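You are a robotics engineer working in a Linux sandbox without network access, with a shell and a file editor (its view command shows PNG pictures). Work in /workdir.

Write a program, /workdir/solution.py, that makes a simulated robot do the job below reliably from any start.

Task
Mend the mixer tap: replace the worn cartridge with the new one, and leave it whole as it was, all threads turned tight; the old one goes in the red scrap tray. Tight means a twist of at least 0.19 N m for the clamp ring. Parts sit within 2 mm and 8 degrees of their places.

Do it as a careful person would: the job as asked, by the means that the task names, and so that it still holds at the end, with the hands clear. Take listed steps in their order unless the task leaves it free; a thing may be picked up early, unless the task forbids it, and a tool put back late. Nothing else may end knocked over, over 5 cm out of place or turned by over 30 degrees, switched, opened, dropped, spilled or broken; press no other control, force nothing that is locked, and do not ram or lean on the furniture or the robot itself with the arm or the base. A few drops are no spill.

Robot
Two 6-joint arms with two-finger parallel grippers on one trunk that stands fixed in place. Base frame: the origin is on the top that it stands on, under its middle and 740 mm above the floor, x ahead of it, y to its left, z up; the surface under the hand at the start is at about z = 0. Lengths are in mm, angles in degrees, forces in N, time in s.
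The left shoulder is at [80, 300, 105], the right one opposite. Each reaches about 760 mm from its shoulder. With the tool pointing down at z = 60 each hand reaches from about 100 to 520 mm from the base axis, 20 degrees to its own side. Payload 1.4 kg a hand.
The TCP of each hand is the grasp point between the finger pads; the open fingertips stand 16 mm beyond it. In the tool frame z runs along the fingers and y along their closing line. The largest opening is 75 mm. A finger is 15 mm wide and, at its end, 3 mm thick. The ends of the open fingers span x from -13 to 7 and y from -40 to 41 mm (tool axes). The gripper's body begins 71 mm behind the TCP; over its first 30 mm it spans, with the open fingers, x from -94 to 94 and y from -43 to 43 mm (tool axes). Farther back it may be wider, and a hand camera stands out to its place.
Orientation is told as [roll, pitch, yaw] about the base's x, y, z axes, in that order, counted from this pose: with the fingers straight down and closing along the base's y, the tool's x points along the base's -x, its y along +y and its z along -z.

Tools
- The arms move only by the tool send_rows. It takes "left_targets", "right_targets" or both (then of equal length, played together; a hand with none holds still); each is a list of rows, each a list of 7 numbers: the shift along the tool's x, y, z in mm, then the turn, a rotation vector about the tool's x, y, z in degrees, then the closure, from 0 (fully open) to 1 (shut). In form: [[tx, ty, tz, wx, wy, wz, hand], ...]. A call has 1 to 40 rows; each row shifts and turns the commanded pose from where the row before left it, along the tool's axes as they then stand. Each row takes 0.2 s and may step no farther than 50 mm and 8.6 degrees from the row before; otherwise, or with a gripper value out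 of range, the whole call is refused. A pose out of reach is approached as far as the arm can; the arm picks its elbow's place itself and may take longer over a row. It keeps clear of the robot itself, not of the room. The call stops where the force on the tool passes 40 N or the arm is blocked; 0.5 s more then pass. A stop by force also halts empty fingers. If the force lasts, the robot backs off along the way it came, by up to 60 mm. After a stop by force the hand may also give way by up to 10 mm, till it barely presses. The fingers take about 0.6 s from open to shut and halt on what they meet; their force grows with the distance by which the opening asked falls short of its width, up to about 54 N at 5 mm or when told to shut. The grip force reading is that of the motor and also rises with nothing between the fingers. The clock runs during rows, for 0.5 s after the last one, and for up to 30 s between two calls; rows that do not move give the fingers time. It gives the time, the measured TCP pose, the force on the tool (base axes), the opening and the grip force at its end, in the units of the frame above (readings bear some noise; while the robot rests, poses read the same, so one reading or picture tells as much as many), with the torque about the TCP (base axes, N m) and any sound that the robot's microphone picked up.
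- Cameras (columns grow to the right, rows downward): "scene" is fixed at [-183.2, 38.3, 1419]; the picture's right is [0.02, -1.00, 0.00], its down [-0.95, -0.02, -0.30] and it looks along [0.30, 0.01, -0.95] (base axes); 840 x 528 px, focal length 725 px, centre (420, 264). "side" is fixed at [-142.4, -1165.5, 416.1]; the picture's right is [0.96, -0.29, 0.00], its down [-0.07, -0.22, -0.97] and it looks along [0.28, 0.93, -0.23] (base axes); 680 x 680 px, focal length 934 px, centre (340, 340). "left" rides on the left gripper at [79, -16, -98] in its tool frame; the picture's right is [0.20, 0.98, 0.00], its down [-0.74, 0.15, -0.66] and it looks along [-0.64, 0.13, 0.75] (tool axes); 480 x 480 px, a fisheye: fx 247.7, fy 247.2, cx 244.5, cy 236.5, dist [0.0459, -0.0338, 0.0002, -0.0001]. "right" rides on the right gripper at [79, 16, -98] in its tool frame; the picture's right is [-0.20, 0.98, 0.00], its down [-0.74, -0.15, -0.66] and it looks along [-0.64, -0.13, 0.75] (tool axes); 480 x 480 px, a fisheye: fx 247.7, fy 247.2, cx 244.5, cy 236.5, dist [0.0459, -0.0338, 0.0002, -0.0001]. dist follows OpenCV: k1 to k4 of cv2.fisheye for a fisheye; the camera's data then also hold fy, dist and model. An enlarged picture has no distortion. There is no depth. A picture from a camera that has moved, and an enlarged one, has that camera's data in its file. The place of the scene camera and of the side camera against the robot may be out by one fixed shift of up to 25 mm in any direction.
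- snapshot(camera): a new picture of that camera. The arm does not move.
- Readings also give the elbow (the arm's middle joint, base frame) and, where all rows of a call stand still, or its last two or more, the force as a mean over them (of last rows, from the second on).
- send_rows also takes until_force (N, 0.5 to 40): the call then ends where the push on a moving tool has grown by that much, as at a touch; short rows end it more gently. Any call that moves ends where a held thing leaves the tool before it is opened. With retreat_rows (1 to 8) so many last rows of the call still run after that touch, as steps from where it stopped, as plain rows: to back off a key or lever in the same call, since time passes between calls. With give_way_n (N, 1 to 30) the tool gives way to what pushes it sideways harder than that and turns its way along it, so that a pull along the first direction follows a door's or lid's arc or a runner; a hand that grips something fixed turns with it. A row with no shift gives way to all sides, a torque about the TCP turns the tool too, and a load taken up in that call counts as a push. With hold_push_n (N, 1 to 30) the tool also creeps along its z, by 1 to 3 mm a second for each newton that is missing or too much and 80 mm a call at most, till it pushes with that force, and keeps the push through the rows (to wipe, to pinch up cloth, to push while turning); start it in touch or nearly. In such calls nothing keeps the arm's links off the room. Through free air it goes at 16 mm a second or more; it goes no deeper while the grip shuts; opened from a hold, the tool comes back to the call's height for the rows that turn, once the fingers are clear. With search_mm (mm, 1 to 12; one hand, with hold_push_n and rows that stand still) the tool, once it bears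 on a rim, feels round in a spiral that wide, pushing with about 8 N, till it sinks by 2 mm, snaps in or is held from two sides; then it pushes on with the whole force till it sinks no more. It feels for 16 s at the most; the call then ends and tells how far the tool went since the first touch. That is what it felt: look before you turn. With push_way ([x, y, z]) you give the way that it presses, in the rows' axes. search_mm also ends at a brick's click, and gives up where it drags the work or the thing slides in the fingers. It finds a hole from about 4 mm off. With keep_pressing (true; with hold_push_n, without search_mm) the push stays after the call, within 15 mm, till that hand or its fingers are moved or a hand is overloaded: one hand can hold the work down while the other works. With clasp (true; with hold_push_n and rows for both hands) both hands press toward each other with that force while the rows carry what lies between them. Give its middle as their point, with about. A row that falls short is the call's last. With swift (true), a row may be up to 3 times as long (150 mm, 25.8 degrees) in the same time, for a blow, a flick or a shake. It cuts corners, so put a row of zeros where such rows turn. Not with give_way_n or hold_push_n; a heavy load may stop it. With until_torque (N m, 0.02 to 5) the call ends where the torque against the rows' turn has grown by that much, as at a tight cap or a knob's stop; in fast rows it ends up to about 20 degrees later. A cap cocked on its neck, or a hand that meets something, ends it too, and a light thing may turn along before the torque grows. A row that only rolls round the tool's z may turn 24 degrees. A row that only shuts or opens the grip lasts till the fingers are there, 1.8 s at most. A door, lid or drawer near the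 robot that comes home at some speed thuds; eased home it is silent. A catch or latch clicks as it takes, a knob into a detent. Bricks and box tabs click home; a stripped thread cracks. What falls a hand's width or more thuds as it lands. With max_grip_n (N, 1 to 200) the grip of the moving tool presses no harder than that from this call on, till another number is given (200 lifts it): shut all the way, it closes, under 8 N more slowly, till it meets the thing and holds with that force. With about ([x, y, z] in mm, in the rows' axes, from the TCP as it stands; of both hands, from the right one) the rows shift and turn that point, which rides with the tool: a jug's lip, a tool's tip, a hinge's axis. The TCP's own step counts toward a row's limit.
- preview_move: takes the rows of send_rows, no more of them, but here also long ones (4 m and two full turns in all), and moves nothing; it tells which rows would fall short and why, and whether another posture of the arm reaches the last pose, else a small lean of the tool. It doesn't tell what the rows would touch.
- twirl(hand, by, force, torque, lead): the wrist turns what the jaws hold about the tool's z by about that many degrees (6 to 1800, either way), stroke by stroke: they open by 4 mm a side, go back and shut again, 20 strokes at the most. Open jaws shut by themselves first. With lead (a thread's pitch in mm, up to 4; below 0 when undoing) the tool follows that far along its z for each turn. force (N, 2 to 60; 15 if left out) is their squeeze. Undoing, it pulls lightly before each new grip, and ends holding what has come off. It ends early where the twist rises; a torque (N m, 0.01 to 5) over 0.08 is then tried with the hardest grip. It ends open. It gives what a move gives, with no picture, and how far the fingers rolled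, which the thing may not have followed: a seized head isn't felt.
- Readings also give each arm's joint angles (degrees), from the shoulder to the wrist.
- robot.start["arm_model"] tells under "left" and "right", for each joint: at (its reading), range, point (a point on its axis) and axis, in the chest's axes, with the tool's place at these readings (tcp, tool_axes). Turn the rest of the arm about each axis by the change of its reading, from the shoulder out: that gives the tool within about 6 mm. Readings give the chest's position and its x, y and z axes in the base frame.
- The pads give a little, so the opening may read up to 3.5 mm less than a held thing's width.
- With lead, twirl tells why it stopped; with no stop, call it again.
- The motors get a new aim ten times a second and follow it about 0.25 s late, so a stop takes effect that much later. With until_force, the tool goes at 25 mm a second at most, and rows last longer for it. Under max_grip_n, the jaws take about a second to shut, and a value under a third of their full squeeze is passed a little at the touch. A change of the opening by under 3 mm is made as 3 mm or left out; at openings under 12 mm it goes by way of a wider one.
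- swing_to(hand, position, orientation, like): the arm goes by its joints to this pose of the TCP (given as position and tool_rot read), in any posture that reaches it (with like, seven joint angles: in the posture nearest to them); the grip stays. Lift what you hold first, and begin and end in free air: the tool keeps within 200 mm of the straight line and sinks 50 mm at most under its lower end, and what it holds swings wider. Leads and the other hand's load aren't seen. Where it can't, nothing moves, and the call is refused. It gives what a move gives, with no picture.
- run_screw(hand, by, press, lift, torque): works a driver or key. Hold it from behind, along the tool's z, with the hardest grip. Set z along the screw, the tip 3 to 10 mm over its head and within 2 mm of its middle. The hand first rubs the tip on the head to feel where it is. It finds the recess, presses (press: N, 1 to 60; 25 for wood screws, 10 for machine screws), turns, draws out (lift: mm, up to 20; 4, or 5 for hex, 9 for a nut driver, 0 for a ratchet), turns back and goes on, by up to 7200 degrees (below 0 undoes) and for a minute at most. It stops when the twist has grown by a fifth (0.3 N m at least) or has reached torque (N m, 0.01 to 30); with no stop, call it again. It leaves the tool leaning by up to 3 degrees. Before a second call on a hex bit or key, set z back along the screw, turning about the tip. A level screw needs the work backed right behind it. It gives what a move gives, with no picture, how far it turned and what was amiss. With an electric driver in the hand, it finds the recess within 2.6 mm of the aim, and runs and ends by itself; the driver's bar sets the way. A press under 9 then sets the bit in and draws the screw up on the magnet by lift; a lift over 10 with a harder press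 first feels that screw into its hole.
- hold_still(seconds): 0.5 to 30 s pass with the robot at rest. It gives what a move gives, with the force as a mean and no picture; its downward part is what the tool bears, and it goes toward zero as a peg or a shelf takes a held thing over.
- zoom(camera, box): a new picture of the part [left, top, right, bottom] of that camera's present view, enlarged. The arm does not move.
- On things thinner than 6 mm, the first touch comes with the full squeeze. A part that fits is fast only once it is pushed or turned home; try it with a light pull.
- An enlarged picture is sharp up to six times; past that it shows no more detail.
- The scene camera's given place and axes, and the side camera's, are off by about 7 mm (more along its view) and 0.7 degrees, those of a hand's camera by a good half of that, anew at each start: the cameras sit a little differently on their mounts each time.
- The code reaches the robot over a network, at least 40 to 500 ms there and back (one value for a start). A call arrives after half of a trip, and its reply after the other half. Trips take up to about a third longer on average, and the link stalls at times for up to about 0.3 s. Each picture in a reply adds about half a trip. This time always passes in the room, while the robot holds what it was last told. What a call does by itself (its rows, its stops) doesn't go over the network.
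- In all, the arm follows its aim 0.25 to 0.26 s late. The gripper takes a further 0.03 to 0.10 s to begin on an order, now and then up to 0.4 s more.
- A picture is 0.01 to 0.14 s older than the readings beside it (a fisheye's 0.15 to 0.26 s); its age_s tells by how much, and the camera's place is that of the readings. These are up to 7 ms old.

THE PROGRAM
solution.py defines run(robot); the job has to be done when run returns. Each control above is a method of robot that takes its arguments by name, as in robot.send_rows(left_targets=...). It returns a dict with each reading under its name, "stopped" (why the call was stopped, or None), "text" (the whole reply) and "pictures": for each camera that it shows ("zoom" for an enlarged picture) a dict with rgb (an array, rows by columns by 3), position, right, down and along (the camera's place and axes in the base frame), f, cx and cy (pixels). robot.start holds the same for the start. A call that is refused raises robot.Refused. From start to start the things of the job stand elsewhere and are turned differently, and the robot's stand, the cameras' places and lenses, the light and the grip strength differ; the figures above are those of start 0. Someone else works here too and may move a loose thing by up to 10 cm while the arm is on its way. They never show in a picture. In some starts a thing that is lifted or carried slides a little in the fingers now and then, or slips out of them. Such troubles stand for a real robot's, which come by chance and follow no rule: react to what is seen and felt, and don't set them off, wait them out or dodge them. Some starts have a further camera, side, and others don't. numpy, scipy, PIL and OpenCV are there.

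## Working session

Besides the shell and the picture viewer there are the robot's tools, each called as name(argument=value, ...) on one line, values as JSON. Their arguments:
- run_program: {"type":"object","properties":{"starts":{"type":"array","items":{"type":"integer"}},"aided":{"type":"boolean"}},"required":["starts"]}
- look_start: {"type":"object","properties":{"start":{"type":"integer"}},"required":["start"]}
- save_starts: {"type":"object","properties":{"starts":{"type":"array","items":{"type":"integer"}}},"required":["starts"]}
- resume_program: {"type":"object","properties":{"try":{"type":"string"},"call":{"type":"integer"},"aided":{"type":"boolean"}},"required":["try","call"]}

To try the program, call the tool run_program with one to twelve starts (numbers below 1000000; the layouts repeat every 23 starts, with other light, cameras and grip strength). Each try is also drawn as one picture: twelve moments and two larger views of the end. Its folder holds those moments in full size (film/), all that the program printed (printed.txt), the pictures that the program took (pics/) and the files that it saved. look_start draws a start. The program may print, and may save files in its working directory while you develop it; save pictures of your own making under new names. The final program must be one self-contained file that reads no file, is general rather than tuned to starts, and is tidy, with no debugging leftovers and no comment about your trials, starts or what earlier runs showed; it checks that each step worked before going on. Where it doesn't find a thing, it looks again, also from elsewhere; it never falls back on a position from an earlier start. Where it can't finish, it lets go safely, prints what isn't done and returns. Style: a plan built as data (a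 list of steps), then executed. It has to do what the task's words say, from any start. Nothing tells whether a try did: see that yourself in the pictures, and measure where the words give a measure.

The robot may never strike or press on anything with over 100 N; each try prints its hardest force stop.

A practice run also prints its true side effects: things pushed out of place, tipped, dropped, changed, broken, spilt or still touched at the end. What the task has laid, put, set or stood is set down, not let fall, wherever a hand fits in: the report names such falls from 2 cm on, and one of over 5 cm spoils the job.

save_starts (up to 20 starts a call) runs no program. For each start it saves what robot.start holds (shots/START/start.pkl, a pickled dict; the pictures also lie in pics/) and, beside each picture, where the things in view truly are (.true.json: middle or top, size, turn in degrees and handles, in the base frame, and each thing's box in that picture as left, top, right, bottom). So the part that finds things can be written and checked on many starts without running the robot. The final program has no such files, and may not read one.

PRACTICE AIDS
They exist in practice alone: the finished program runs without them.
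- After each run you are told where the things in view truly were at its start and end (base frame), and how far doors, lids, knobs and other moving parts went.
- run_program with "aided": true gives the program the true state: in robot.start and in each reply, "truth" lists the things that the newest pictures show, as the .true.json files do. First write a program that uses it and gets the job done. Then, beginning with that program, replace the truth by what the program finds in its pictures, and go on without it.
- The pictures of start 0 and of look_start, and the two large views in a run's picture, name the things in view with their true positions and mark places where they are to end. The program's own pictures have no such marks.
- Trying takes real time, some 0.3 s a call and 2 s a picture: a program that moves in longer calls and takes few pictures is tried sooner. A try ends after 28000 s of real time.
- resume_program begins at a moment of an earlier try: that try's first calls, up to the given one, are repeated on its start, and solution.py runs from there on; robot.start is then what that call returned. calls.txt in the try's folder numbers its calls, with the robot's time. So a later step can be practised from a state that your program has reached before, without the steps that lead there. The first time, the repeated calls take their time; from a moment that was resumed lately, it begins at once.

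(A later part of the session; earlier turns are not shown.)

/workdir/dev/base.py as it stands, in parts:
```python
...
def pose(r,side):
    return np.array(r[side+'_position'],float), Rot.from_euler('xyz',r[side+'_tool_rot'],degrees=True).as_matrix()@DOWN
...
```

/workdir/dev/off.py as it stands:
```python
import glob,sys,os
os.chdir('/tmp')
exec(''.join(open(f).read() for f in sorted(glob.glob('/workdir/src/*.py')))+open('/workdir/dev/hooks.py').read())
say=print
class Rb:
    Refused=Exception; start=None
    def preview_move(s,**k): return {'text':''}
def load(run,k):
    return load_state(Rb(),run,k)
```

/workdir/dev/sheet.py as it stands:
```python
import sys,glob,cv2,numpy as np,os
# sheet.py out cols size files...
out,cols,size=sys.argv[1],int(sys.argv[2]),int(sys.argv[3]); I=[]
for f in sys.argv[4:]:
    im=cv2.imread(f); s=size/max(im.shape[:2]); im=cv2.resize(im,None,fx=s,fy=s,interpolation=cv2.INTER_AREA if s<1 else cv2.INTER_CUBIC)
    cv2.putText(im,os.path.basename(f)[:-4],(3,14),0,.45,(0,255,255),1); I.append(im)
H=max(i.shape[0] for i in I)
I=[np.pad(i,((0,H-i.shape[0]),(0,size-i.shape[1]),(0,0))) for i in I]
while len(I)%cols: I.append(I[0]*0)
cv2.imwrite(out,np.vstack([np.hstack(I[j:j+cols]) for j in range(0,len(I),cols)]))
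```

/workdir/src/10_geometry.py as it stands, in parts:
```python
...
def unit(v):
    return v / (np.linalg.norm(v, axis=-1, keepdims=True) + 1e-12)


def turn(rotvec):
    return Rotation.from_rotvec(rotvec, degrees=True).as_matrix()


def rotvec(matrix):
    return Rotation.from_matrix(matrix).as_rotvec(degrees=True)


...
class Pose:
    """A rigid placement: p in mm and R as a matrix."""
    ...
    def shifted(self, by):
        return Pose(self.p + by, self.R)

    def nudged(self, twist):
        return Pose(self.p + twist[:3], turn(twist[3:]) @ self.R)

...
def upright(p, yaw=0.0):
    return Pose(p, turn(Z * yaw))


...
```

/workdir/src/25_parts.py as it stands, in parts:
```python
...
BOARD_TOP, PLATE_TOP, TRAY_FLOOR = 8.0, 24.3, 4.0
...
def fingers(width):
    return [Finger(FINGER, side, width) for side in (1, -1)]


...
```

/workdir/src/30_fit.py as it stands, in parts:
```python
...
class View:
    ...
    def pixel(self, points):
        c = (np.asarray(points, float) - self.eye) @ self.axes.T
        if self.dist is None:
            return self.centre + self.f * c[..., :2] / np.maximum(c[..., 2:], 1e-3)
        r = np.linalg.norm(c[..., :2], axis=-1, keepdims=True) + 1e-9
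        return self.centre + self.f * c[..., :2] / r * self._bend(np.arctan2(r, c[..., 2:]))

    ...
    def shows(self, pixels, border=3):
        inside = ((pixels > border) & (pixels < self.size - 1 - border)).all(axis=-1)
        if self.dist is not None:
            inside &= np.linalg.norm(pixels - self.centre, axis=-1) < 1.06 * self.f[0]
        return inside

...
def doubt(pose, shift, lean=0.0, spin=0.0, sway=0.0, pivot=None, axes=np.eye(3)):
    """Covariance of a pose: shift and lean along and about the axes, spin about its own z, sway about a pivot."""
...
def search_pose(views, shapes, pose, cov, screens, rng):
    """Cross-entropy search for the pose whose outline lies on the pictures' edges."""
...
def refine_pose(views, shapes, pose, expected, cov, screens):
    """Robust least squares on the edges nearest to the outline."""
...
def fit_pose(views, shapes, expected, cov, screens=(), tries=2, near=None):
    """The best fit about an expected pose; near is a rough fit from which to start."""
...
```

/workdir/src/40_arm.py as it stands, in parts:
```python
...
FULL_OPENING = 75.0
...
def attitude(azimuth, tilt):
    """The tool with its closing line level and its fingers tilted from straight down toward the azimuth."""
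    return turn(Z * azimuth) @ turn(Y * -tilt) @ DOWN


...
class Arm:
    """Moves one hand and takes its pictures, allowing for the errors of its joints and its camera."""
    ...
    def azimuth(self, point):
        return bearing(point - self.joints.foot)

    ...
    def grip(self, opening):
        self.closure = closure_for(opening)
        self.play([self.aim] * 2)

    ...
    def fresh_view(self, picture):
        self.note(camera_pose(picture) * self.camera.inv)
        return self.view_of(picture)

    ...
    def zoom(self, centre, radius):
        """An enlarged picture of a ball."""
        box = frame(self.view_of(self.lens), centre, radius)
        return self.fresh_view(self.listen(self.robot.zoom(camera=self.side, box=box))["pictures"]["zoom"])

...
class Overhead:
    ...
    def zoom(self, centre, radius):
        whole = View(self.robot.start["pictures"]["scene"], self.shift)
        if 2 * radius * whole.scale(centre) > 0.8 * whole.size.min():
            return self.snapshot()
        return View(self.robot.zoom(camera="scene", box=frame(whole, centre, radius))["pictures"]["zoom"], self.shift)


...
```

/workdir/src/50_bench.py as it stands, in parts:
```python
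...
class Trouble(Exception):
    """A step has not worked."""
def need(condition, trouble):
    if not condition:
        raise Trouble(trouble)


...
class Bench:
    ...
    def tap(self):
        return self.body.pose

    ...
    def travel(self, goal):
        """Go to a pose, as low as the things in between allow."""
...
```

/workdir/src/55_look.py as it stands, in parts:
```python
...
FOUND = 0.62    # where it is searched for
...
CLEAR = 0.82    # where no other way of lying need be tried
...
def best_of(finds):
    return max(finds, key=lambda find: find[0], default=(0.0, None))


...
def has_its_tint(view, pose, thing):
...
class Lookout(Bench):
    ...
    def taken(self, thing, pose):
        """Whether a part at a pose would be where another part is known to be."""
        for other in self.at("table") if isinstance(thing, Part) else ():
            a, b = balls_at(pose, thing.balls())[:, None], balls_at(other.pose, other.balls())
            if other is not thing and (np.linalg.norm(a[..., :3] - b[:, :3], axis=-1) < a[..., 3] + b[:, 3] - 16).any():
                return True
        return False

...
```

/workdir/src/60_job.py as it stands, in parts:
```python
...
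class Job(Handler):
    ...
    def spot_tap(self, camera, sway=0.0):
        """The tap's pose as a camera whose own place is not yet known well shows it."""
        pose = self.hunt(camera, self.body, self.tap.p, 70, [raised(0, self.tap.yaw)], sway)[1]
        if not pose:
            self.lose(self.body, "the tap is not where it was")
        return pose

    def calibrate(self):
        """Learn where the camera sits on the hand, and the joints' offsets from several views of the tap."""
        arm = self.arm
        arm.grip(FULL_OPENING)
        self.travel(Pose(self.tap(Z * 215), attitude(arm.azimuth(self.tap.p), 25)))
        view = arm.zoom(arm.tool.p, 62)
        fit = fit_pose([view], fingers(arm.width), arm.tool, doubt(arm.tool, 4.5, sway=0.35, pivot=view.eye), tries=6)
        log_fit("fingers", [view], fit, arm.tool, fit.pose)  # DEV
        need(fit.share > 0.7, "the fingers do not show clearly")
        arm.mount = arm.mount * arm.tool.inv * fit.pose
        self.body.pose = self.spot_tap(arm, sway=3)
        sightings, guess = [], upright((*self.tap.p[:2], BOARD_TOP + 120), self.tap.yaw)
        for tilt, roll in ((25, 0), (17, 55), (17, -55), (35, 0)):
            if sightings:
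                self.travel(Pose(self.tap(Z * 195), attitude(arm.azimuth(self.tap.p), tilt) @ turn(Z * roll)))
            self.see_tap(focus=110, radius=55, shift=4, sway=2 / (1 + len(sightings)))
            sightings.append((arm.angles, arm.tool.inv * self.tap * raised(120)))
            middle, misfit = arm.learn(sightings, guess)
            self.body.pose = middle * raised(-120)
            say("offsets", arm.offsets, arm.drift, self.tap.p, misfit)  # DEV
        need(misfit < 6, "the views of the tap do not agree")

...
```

View /workdir/v/a.jpg

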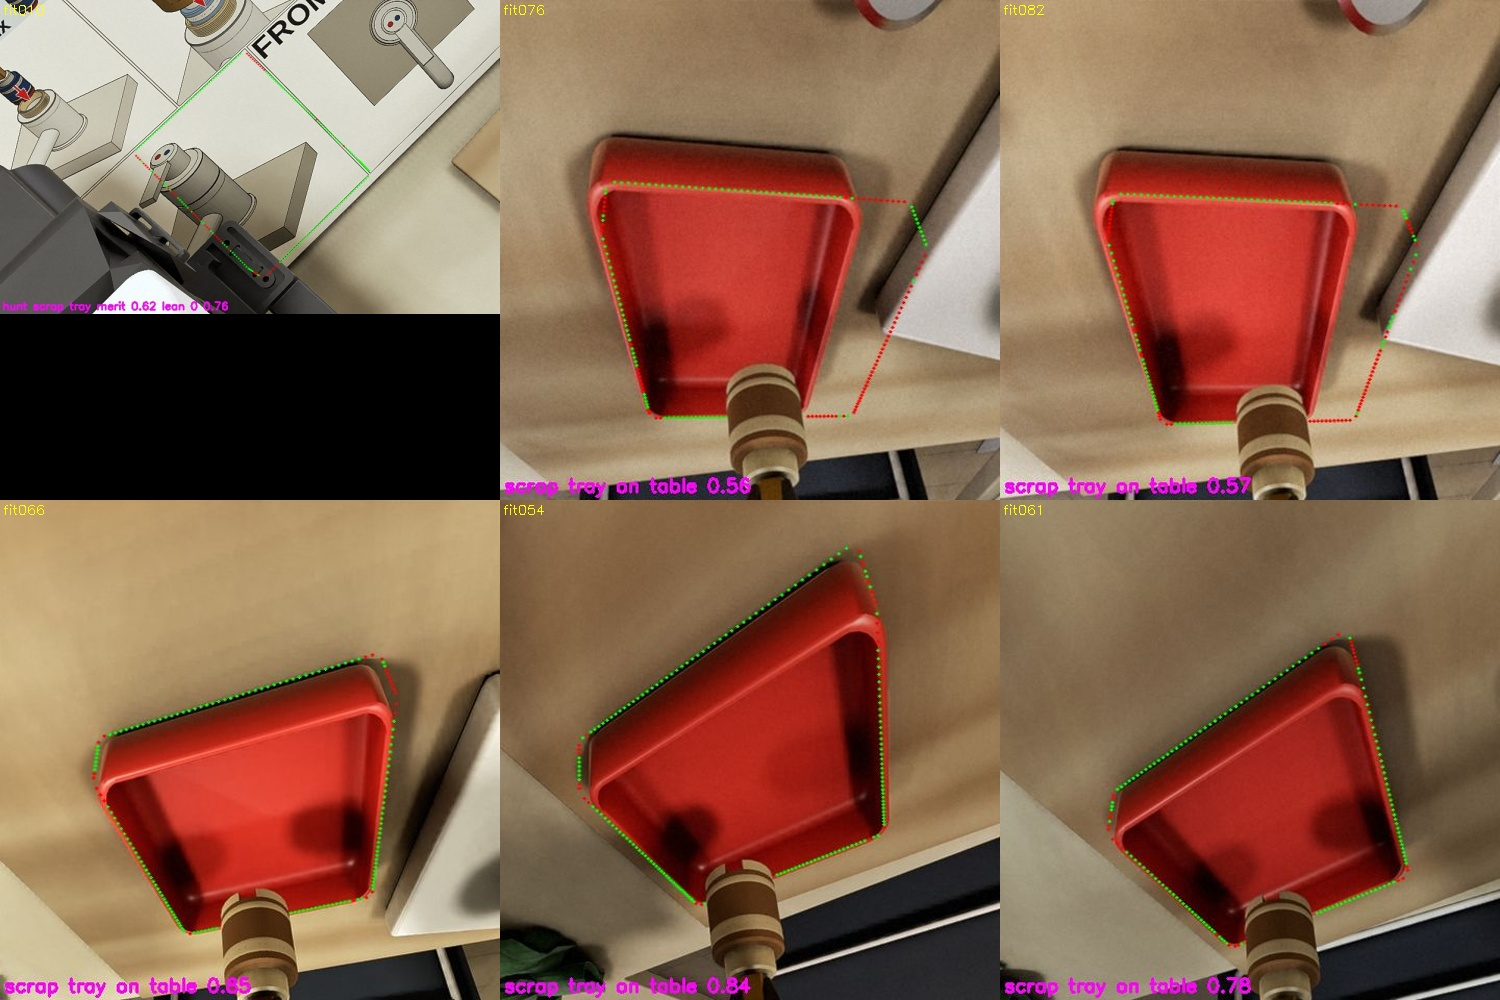

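```bash
cd /workdir && grep -h "hunt scrap tray" runs/0{33,37,38,48}_start*/log.txt | awk '{printf "%s/%s ", $6,$9}'; echo; grep -h "hunt new cartridge" runs/0{33,37,38,48}_start*/log.txt | awk '{printf "%s/%s ", $6,$9}' | cut -c1-900; echo; ls runs/048_start254/pics/0[23]*.png; python3 dev/sheet.py v/a.jpg 2 750 runs/048_start254/fit011.jpg runs/048_start254/pics/031_scene.png; sed -n '/def hunt(/,/def taken/p' src/55_look.py
```

```text
0.54/0.86 0.60/0.83 0.57/0.88 0.54/0.50 0.52/0.71 0.64/0.88 0.65/0.87 0.60/0.89 0.54/0.65 0.54/0.89 0.53/0.76 0.53/0.43 0.52/0.00 0.49/0.76 0.52/0.77 0.51/0.00 0.51/0.44 0.50/0.31 0.54/0.44 0.53/0.00 0.53/0.75 0.51/0.34 0.49/0.61 0.47/0.54 0.44/0.59 0.42/0.63 0.49/0.71 0.44/0.57 0.44/0.76 0.44/0.52 0.60/0.84 0.62/0.82 0.56/0.84 0.67/0.89 0.59/0.89 0.59/0.67 0.63/0.86 0.63/0.66 0.57/0.63 0.57/0.85 0.61/0.67 0.57/0.79 0.57/0.60 0.56/0.60 0.55/0.85 0.61/0.78 0.61/0.72 0.60/0.61 0.56/0.59 0.56/0.86 0.58/0.81 0.58/0.92 0.58/0.84 0.60/0.87 0.62/0.82 0.57/0.31 0.56/0.92 0.53/0.62 0.53/0.63 0.56/0.92 0.55/0.32 0.54/0.63 0.54/0.48 0.66/0.83 0.62/0.91 0.57/0.55 0.56/0.83 0.58/0.84 0.59/0.82 0.54/0.71 0.53/0.82 0.62/0.76 0.59/0.72 0.59/0.82 0.61/0.87 0.58/0.79 0.58/0.87 0.57/0.83 0.58/0.83 0.62/0.86 0.63/0.82 0.57/0.79 0.54/0.79 0.51/0.74 
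0.49/0.00 0.44/0.00 0.40/0.00 0.49/0.00 0.45/0.00 0.56/0.00 0.50/0.36 0.81/0.83 0.60/0.00 0.56/0.69 0.56/0.54 0.60/0.00 0.57/0.59 0.54/0.56 0.41/0.62 0.61/0.00 0.53/0.75 0.82/0.89 0.48/0.00 0.48/0.00 0.40/0.38 0.49/0.00 0.46/0.50 0.41/0.30 0.53/0.00 0.40/0.31 0.80/0.87 0.54/0.00 0.51/0.00 0.42/0.26 0.53/0.00 0.50/0.00 0.41/0.26 0.52/0.53 0.43/0.01 0.50/0.00 0.78/0.87 0.45/0.32 0.43/0.00 0.45/0.29 0.44/0.00 0.49/0.00 0.45/0.00 0.45/0.37 0.40/0.36 0.82/0.91 0.47/0.47 0.43/0.00 0.48/0.47 0.48/0.00 0.42/0.00 0.47/0.00 0.43/0.00 0.80/0.81 0.51/0.00 0.46/0.47 0.44/0.47 0.44/0.26 0.52/0.00 0.45/0.25 0.44/0.00 0.40/0.44 0.52/0.00 0.42/0.27 0.40/0.20 0.75/0.85 0.77/0.82 0.49/0.00 0.44/0.22 0.41/0.28 0.49/0.00 0.45/0.23 0.48/0.00 0.45/0.00 0.41/0.00 0.77/0.85 0.80/0.88 0.54/0.00 0.46/0.00 0.40/0.51 0.54/0.00 0.46/0.00 0.50/0.00 0.82/0.89 0.52/0.00 0.45/0.56 0.44/0.00 0.53/0.00 0.45/0.54 0.43/0.00 

runs/048_start254/pics/022_right.png
runs/048_start254/pics/023_zoom.png
runs/048_start254/pics/027_zoom.png
runs/048_start254/pics/028_zoom.png
runs/048_start254/pics/029_scene.png
runs/048_start254/pics/030_scene.png
runs/048_start254/pics/031_scene.png
runs/048_start254/pics/032_scene.png
runs/048_start254/pics/033_zoom.png
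runs/048_start254/pics/034_zoom.png
runs/048_start254/pics/035_zoom.png
runs/048_start254/pics/036_zoom.png
runs/048_start254/pics/037_zoom.png
runs/048_start254/pics/038_zoom.png
runs/048_start254/pics/039_zoom.png
    def hunt(self, camera, thing, centre, reach, rests, sway=0.0):
        """Search a square of the table for a thing in one of its rests; gives the best (share, pose), or (0, None)."""
        shapes, by_hand = self.shapes_of(thing), camera is self.arm
        size = max(thing.radius, thing.height / 2, getattr(thing, "blade", 0) * 0.7)
        view = camera.snapshot() if by_hand and reach + size > 100 else camera.zoom(centre, reach + size)
        screens = self.tap_screen(thing) + (self.screens() if by_hand else [])
        cell = min(0.08, 9 / thing.radius) * max(1, len(rests) / 1000)   # as an angle from the camera
        count = int(np.ceil(reach / np.linalg.norm(centre - view.eye) / cell))
        steps = ((np.arange(count) + 0.5) * 2 / count - 1) * reach
        cells = [np.array([centre[0] + x, centre[1] + y, 0]) for x in steps for y in steps]
        cells = [c + Z * self.floor(c, thing) for c in cells if -50 < c[0] < 620 and abs(c[1]) < 800]
        slack = np.clip(0.05 * size, 1.2, 4.5)
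        fallen = by_hand and isinstance(thing, Part)
        tried, finds = [], []
        poses = [rest.shifted(c) for c in cells for rest in rests]
        for merit, pose in sweep(view, shapes, poses, reach / count, slack, screens):
            if merit < 0.4 or len(tried) > (7 if fallen else 3) or (finds and not fallen):
                break
            middle = pose(Z * thing.height / 2)
            again = any((np.abs(pose.twist_to(p)) < (*[3 * slack + 6] * 3, 20, 20, 20)).all() for p in tried)
            if again or self.taken(thing, pose) or not view.shows(view.pixel(middle)):
                continue
            tried.append(pose)
            close = view if by_hand and (size > 50 or reach < 60) else camera.zoom(middle, 1.5 * size)
            ray = unit(middle - close.eye)
            cov = doubt(pose, 1.5 * slack, 6 if fallen else (0.7, 0.7, 4), 15 * (shapes is CARTRIDGE), sway, close.eye)
            cov[:3, :3] += np.outer(ray, ray) * (8 if fallen else 15) ** 2
            fit = fit_pose([close], shapes, pose, cov, screens, tries=3)
            if thing is self.body:   # its plate looks the same from both sides, so keep the way it was known to face
                about, facing = fit.pose * raised(0, 180), thing.pose.R[:, 0] if thing.pose else np.zeros(3)
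                fit = max(fit, refine_pose([close], shapes, about, about, cov, screens),
                          key=lambda f: f.share + f.pose.R[:, 0] @ facing)
            log_fit("hunt %s merit %.2f lean %.0f" % (thing.name, merit, pose.lean), [close], fit, pose, fit.pose)  # DEV
            share = fit.share - 0.12 * (fallen and fit.points < 80)   # a few edges match by chance
            if share > FOUND and has_its_tint(close, fit.pose, thing):
                finds.append((share, fit.pose if by_hand else self.grounded(thing, fit.pose, ray)))
        return best_of(finds)

    def taken(self, thing, pose):
```

View /workdir/v/a.jpg

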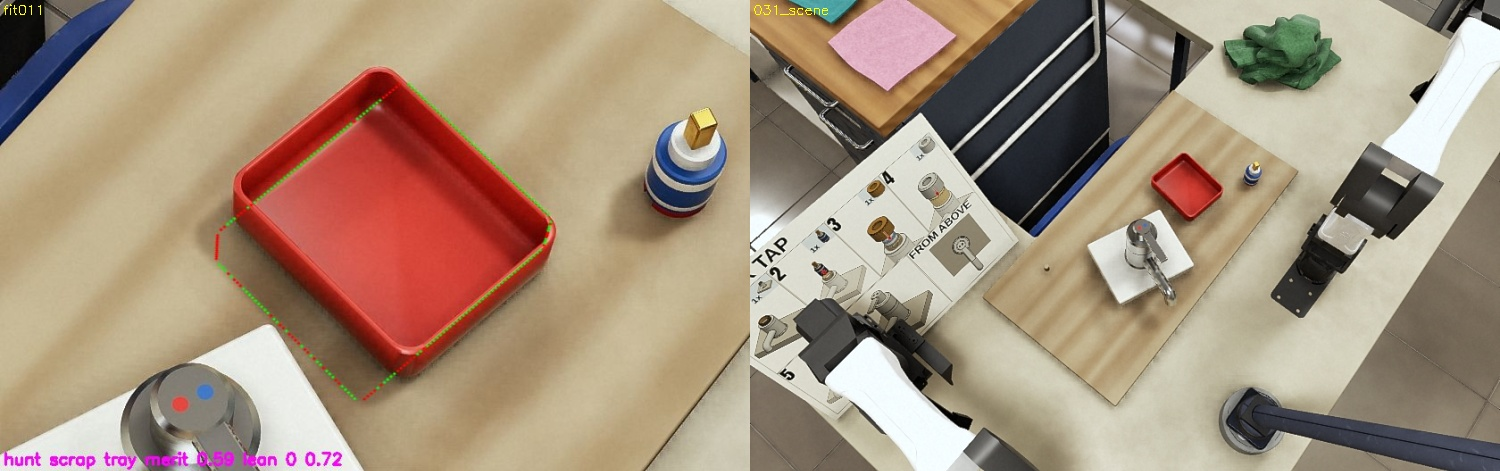

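```bash
cd /workdir && cat > dev/t32.py <<'E'
exec(open('/workdir/dev/off.py').read())
import json,pickle
from multiprocessing import Pool
log_fit=lambda *a:None
def case(d):
    st=pickle.load(open(d+'/start.pkl','rb')); side=pickle.load(open(d+'/state1.pkl','rb'))['side']
    r=Rb(); r.start=st; arm=Arm(r,side)
    f=sorted(glob.glob(d+'/pics/*_zoom.png')); f=[x for x in f if json.load(open(x[:-3]+'json'))['position'][2]<500][0]
    pic=json.load(open(f[:-3]+'json')); pic['rgb']=cv2.imread(f)[:,:,::-1].copy()
    view=arm.fresh_view(pic); arm.width=75.
    cov=doubt(arm.tool,4.5,sway=0.35,pivot=view.eye); out=[]
    rng=np.random.default_rng(1); sh=fingers(75.)
    fits=[refine_pose([view],sh,search_pose([view],sh,arm.tool,cov,(),rng),arm.tool,cov,()) for _ in range(8)]
    # scattered starts
    L=np.linalg.cholesky(cov); sc=[]
    for _ in range(12):
        s=arm.tool.nudged(L@rng.standard_normal(6))
        sc.append(refine_pose([view],sh,search_pose([view],sh,s,cov/3,(),rng),arm.tool,cov,()))
    best=max(fits+sc,key=lambda f:f.share); t=arm.tool.inv*best.pose
    return '%s best %.2f %s %s plain %d/8 scattered %d/12'%(d[-8:],best.share,t.p,rotvec(t.R),sum(f.share>best.share-.06 for f in fits),sum(f.share>best.share-.06 for f in sc))
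D=sorted(glob.glob('/workdir/runs/03[378]_start*')+glob.glob('/workdir/runs/048_start*'))
cv2.setNumThreads(1)
with Pool(4) as p:
    for l in p.map(case,D): print(l)
E
OMP_NUM_THREADS=1 OPENBLAS_NUM_THREADS=1 python3 dev/t32.py
```

```text
_start31 best 0.92 [ 1.1 -1.3 -5.4] [ 0.1 -0.1 -0. ] plain 8/8 scattered 10/12
_start32 best 0.93 [-2.8 -3.1  1.2] [-0.  -0.2  0. ] plain 8/8 scattered 10/12
_start33 best 0.92 [ 3.4  1.3 -0.4] [-0.3 -0.   0.2] plain 8/8 scattered 11/12
_start35 best 0.89 [-1.6 -0.8 -0.3] [ 0.1 -0.   0.1] plain 8/8 scattered 12/12
_start38 best 0.92 [-6.9 -3.5  9. ] [ 0.1 -0.1 -0.1] plain 8/8 scattered 6/12
3_start4 best 0.91 [ 4.2 -2.7 -0.9] [ 0.2 -0.  -0. ] plain 8/8 scattered 9/12
_start40 best 0.92 [-0.   1.6  0.5] [ 0.1  0.1 -0.1] plain 8/8 scattered 11/12
_start41 best 0.93 [ 5.9  1.5 -4.8] [ 0.1 -0.3  0.1] plain 8/8 scattered 6/12
_start46 best 0.92 [-1.9 -2.1  3.9] [-0.2  0.1 -0. ] plain 8/8 scattered 10/12
_start48 best 0.92 [-5.4 -0.6  2.8] [-0.1 -0.2  0.2] plain 8/8 scattered 9/12
_start49 best 0.93 [-4.3 -1.9  7.2] [-0.1  0.1  0.1] plain 8/8 scattered 8/12
_start51 best 0.91 [-1.6  4.5 -1.3] [-0.1 -0.3 -0.2] plain 8/8 scattered 10/12
_start57 best 0.90 [-3.4 -5.  -1.7] [ 0.  -0.1  0.1] plain 8/8 scattered 9/12
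_start59 best 0.92 [0.3 1.1 2.4] [-0.1  0.1  0. ] plain 8/8 scattered 12/12
_start62 best 0.93 [ 0.4 -2.9 -1.5] [-0.1 -0.   0.2] plain 8/8 scattered 12/12
_start65 best 0.93 [ 5.3 -3.1 -3.8] [ 0.1 -0.   0.1] plain 8/8 scattered 10/12
_start67 best 0.89 [ 4.5  2.4 -2.3] [-0.1 -0.2 -0.1] plain 8/8 scattered 9/12
_start68 best 0.94 [-2.3 -0.   7.6] [-0.   0.2  0. ] plain 8/8 scattered 10/12
start103 best 0.88 [-6.2 -1.   1.4] [ 0.4 -0.  -0.1] plain 8/8 scattered 9/12
start108 best 0.94 [-6.5  0.5 -0.9] [-0.1 -0.1  0. ] plain 8/8 scattered 9/12
start111 best 0.93 [-4.3 -3.8 11.4] [ 0.3 -0.  -0.3] plain 8/8 scattered 7/12
start115 best 0.90 [ 6.3  3.6 -1.5] [-0.1 -0.  -0. ] plain 8/8 scattered 5/12
_start70 best 0.93 [-2.  -1.2  1. ] [-0.2 -0.   0.1] plain 8/8 scattered 11/12
_start73 best 0.93 [-4.6  1.6  8.4] [-0.1  0.1  0. ] plain 8/8 scattered 8/12
_start75 best 0.93 [ 1.7  0.5 -2.5] [-0.2  0.  -0. ] plain 8/8 scattered 11/12
_start76 best 0.92 [ 7.6 -3.3 -0.7] [ 0.2 -0.1  0.2] plain 8/8 scattered 6/12
_start83 best 0.94 [-1.  -1.5  1.7] [-0.1  0.   0.1] plain 8/8 scattered 11/12
_start89 best 0.92 [-5.7 -3.5  8.2] [-0.   0.1  0.1] plain 8/8 scattered 7/12
_start90 best 0.93 [-3.6  0.2  1. ] [-0.3 -0.2  0.1] plain 8/8 scattered 11/12
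_start97 best 0.94 [-5.1 -2.7  5.2] [-0.1  0.   0.1] plain 8/8 scattered 9/12
start253 best 0.92 [ 1.6  0.9 -1.3] [-0.1 -0.2 -0.1] plain 8/8 scattered 11/12
start254 best 0.91 [-2.5  0.6  4.4] [-0.2 -0.1  0.1] plain 8/8 scattered 10/12
start255 best 0.92 [-0.   5.8 -0.6] [-0. -0. -0.] plain 8/8 scattered 9/12
start256 best 0.92 [-3.5 -4.9  3.5] [-0.1 -0.1  0.3] plain 8/8 scattered 8/12
start258 best 0.90 [ 2.1 -2.7 -3.7] [-0.1  0.2  0.1] plain 8/8 scattered 11/12
start259 best 0.86 [ 5.2 -0.1 -6.7] [-0.2 -0.1 -0. ] plain 8/8 scattered 7/12
start261 best 0.92 [ 3.3 -4.2 -2.2] [-0.   0.1  0.2] plain 8/8 scattered 11/12
start263 best 0.93 [-3.1 -0.8  0.9] [ 0.3 -0.2 -0.1] plain 8/8 scattered 11/12
start264 best 0.92 [ 3.9  1.2 -1.6] [-0.3 -0.2  0.1] plain 8/8 scattered 10/12
start269 best 0.94 [-1.8  0.4  2.2] [-0.1 -0.2  0.2] plain 8/8 scattered 12/12
start271 best 0.91 [ 3.7 -2.  -2. ] [-0.  -0.   0.1] plain 8/8 scattered 11/12
start273 best 0.94 [ -9.2 -10.2  10.3] [ 0.2 -0.2  0.2] plain 0/8 scattered 1/12
```

```bash
cd /workdir && python3 - <<'E'
s=open('dev/t32.py').read()
a=s.index("    cov=doubt(arm.tool,4.5"); b=s.index("D=sorted")
s=s[:a]+'''    sh=fingers(75.); rng=np.random.default_rng(abs(hash(d))%1000)
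    def find(exp,sizes):
        best=None
        for n,size in enumerate(sizes):
            fit=fit_pose([view],sh,exp,doubt(exp,size,sway=0.35,pivot=view.eye),tries=4)
            best=max([fit,best or fit],key=lambda f:f.share)
            if best.share>0.8: break
        return best,n
    true,n=find(arm.tool,(4.5,7,10,14)); res=[]
    for dist in (14,18,22,26):
        for k in range(2):
            f,m=find(true.pose.shifted(unit(rng.standard_normal(3))*dist),(4.5,7,10,14)); e=np.linalg.norm(f.pose.p-true.pose.p)
            res.append((dist,m,f.share,e))
    return d[-8:],true.share,n,res
'''+s[b:s.index("    for l in p.map")]+'''    R=p.map(case,D)
print([(r[0],round(r[1],2),r[2]) for r in R if r[2]>0 or r[1]<.85])
A=np.array([x for r in R for x in r[3]])
for dist in (14,18,22,26):
    B=A[A[:,0]==dist]; print(dist,'ok',(B[:,3]<1).mean(),'stage',np.bincount(B[:,1].astype(int)),'bad shares',[(round(x[2],2),round(x[3],1)) for x in B if x[3]>=1])
'''
open('dev/t33.py','w').write(s)
E
time OMP_NUM_THREADS=1 OPENBLAS_NUM_THREADS=1 python3 dev/t33.py
```

```text
[('start273', 0.94, 1)]
14 ok 1.0 stage [82  2] bad shares []
18 ok 1.0 stage [56 28] bad shares []
22 ok 1.0 stage [26 50  7  1] bad shares []
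26 ok 0.9880952380952381 stage [ 4 38 33  9] bad shares [(np.float64(0.75), np.float64(20.1))]
real	0m30.218s
user	0m57.526s
sys	0m0.529s
```

```bash
cd /workdir && python3 - <<'E'
def sub(path, a, b):
    s=open(path).read()
    assert s.count(a)==1,(path,a,s.count(a))
    open(path,'w').write(s.replace(a,b))
sub('src/60_job.py','''    def calibrate(self):
        """Learn where the camera sits on the hand, and the joints' offsets from several views of the tap."""
        arm = self.arm
        arm.grip(FULL_OPENING)
        self.travel(Pose(self.tap(Z * 215), attitude(arm.azimuth(self.tap.p), 25)))
        view = arm.zoom(arm.tool.p, 62)
        fit = fit_pose([view], fingers(arm.width), arm.tool, doubt(arm.tool, 4.5, sway=0.35, pivot=view.eye), tries=6)
        log_fit("fingers", [view], fit, arm.tool, fit.pose)  # DEV
        need(fit.share > 0.7, "the fingers do not show clearly")
        arm.mount = arm.mount * arm.tool.inv * fit.pose
        self.body.pose = self.spot_tap(arm, sway=3)
        sightings, guess = [], upright((*self.tap.p[:2], BOARD_TOP + 120), self.tap.yaw)
        for tilt, roll in ((25, 0), (17, 55), (17, -55), (35, 0)):
            if sightings:
                self.travel(Pose(self.tap(Z * 195), attitude(arm.azimuth(self.tap.p), tilt) @ turn(Z * roll)))
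''','''    def hover(self, height, tilt, roll):
        self.travel(Pose(self.tap(Z * height), attitude(self.arm.azimuth(self.tap.p), tilt) @ turn(Z * roll)))

    def see_fingers(self):
        """Learn where the camera sits on the hand from the open fingers, against another background at each try."""
        arm = self.arm
        arm.grip(FULL_OPENING)
        self.hover(215, 25, (0, 55, -55)[self.tries % 3])
        view = arm.zoom(arm.tool.p, 62)
        for shift in (4.5, 7, 10, 14):
            fit = fit_pose([view], fingers(arm.width), arm.tool, doubt(arm.tool, shift, sway=0.35, pivot=view.eye), tries=4)
            log_fit("fingers", [view], fit, arm.tool, fit.pose)  # DEV
            if fit.share > (0.8 if self.tries < 3 else 0.7):
                arm.mount = arm.mount * arm.tool.inv * fit.pose
                return
        raise Trouble("the fingers do not show clearly")

    def calibrate(self):
        """Learn the camera's place on the hand, then the joints' offsets from several views of the tap."""
        arm = self.arm
        self.see_fingers()
        self.body.pose = self.spot_tap(arm, sway=3)
        sightings, guess = [], upright((*self.tap.p[:2], BOARD_TOP + 120), self.tap.yaw)
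        for tilt, roll in ((25, 0), (17, 55), (17, -55), (35, 0)):
            if sightings:
                self.hover(195, tilt, roll)
''')
sub('src/55_look.py','''        tried, finds = [], []
        poses =''','''        enough = 1.0 if fallen else CLEAR if thing is self.tray else FOUND   # the share that ends the search
        tried, finds = [], []
        poses =''')
sub('src/55_look.py','''or (finds and not fallen):''','''or best_of(finds)[0] > enough:''')
sub('src/55_look.py','''            if again or self.taken(thing, pose) or not view.shows(view.pixel(middle)):
                continue
''','''            miscoloured = thing is self.tray and not has_its_tint(view, pose, thing)
            if again or miscoloured or self.taken(thing, pose) or not view.shows(view.pixel(middle)):
                continue
''')
E
sh dev/b.sh ""
```

```text
(no output)
```

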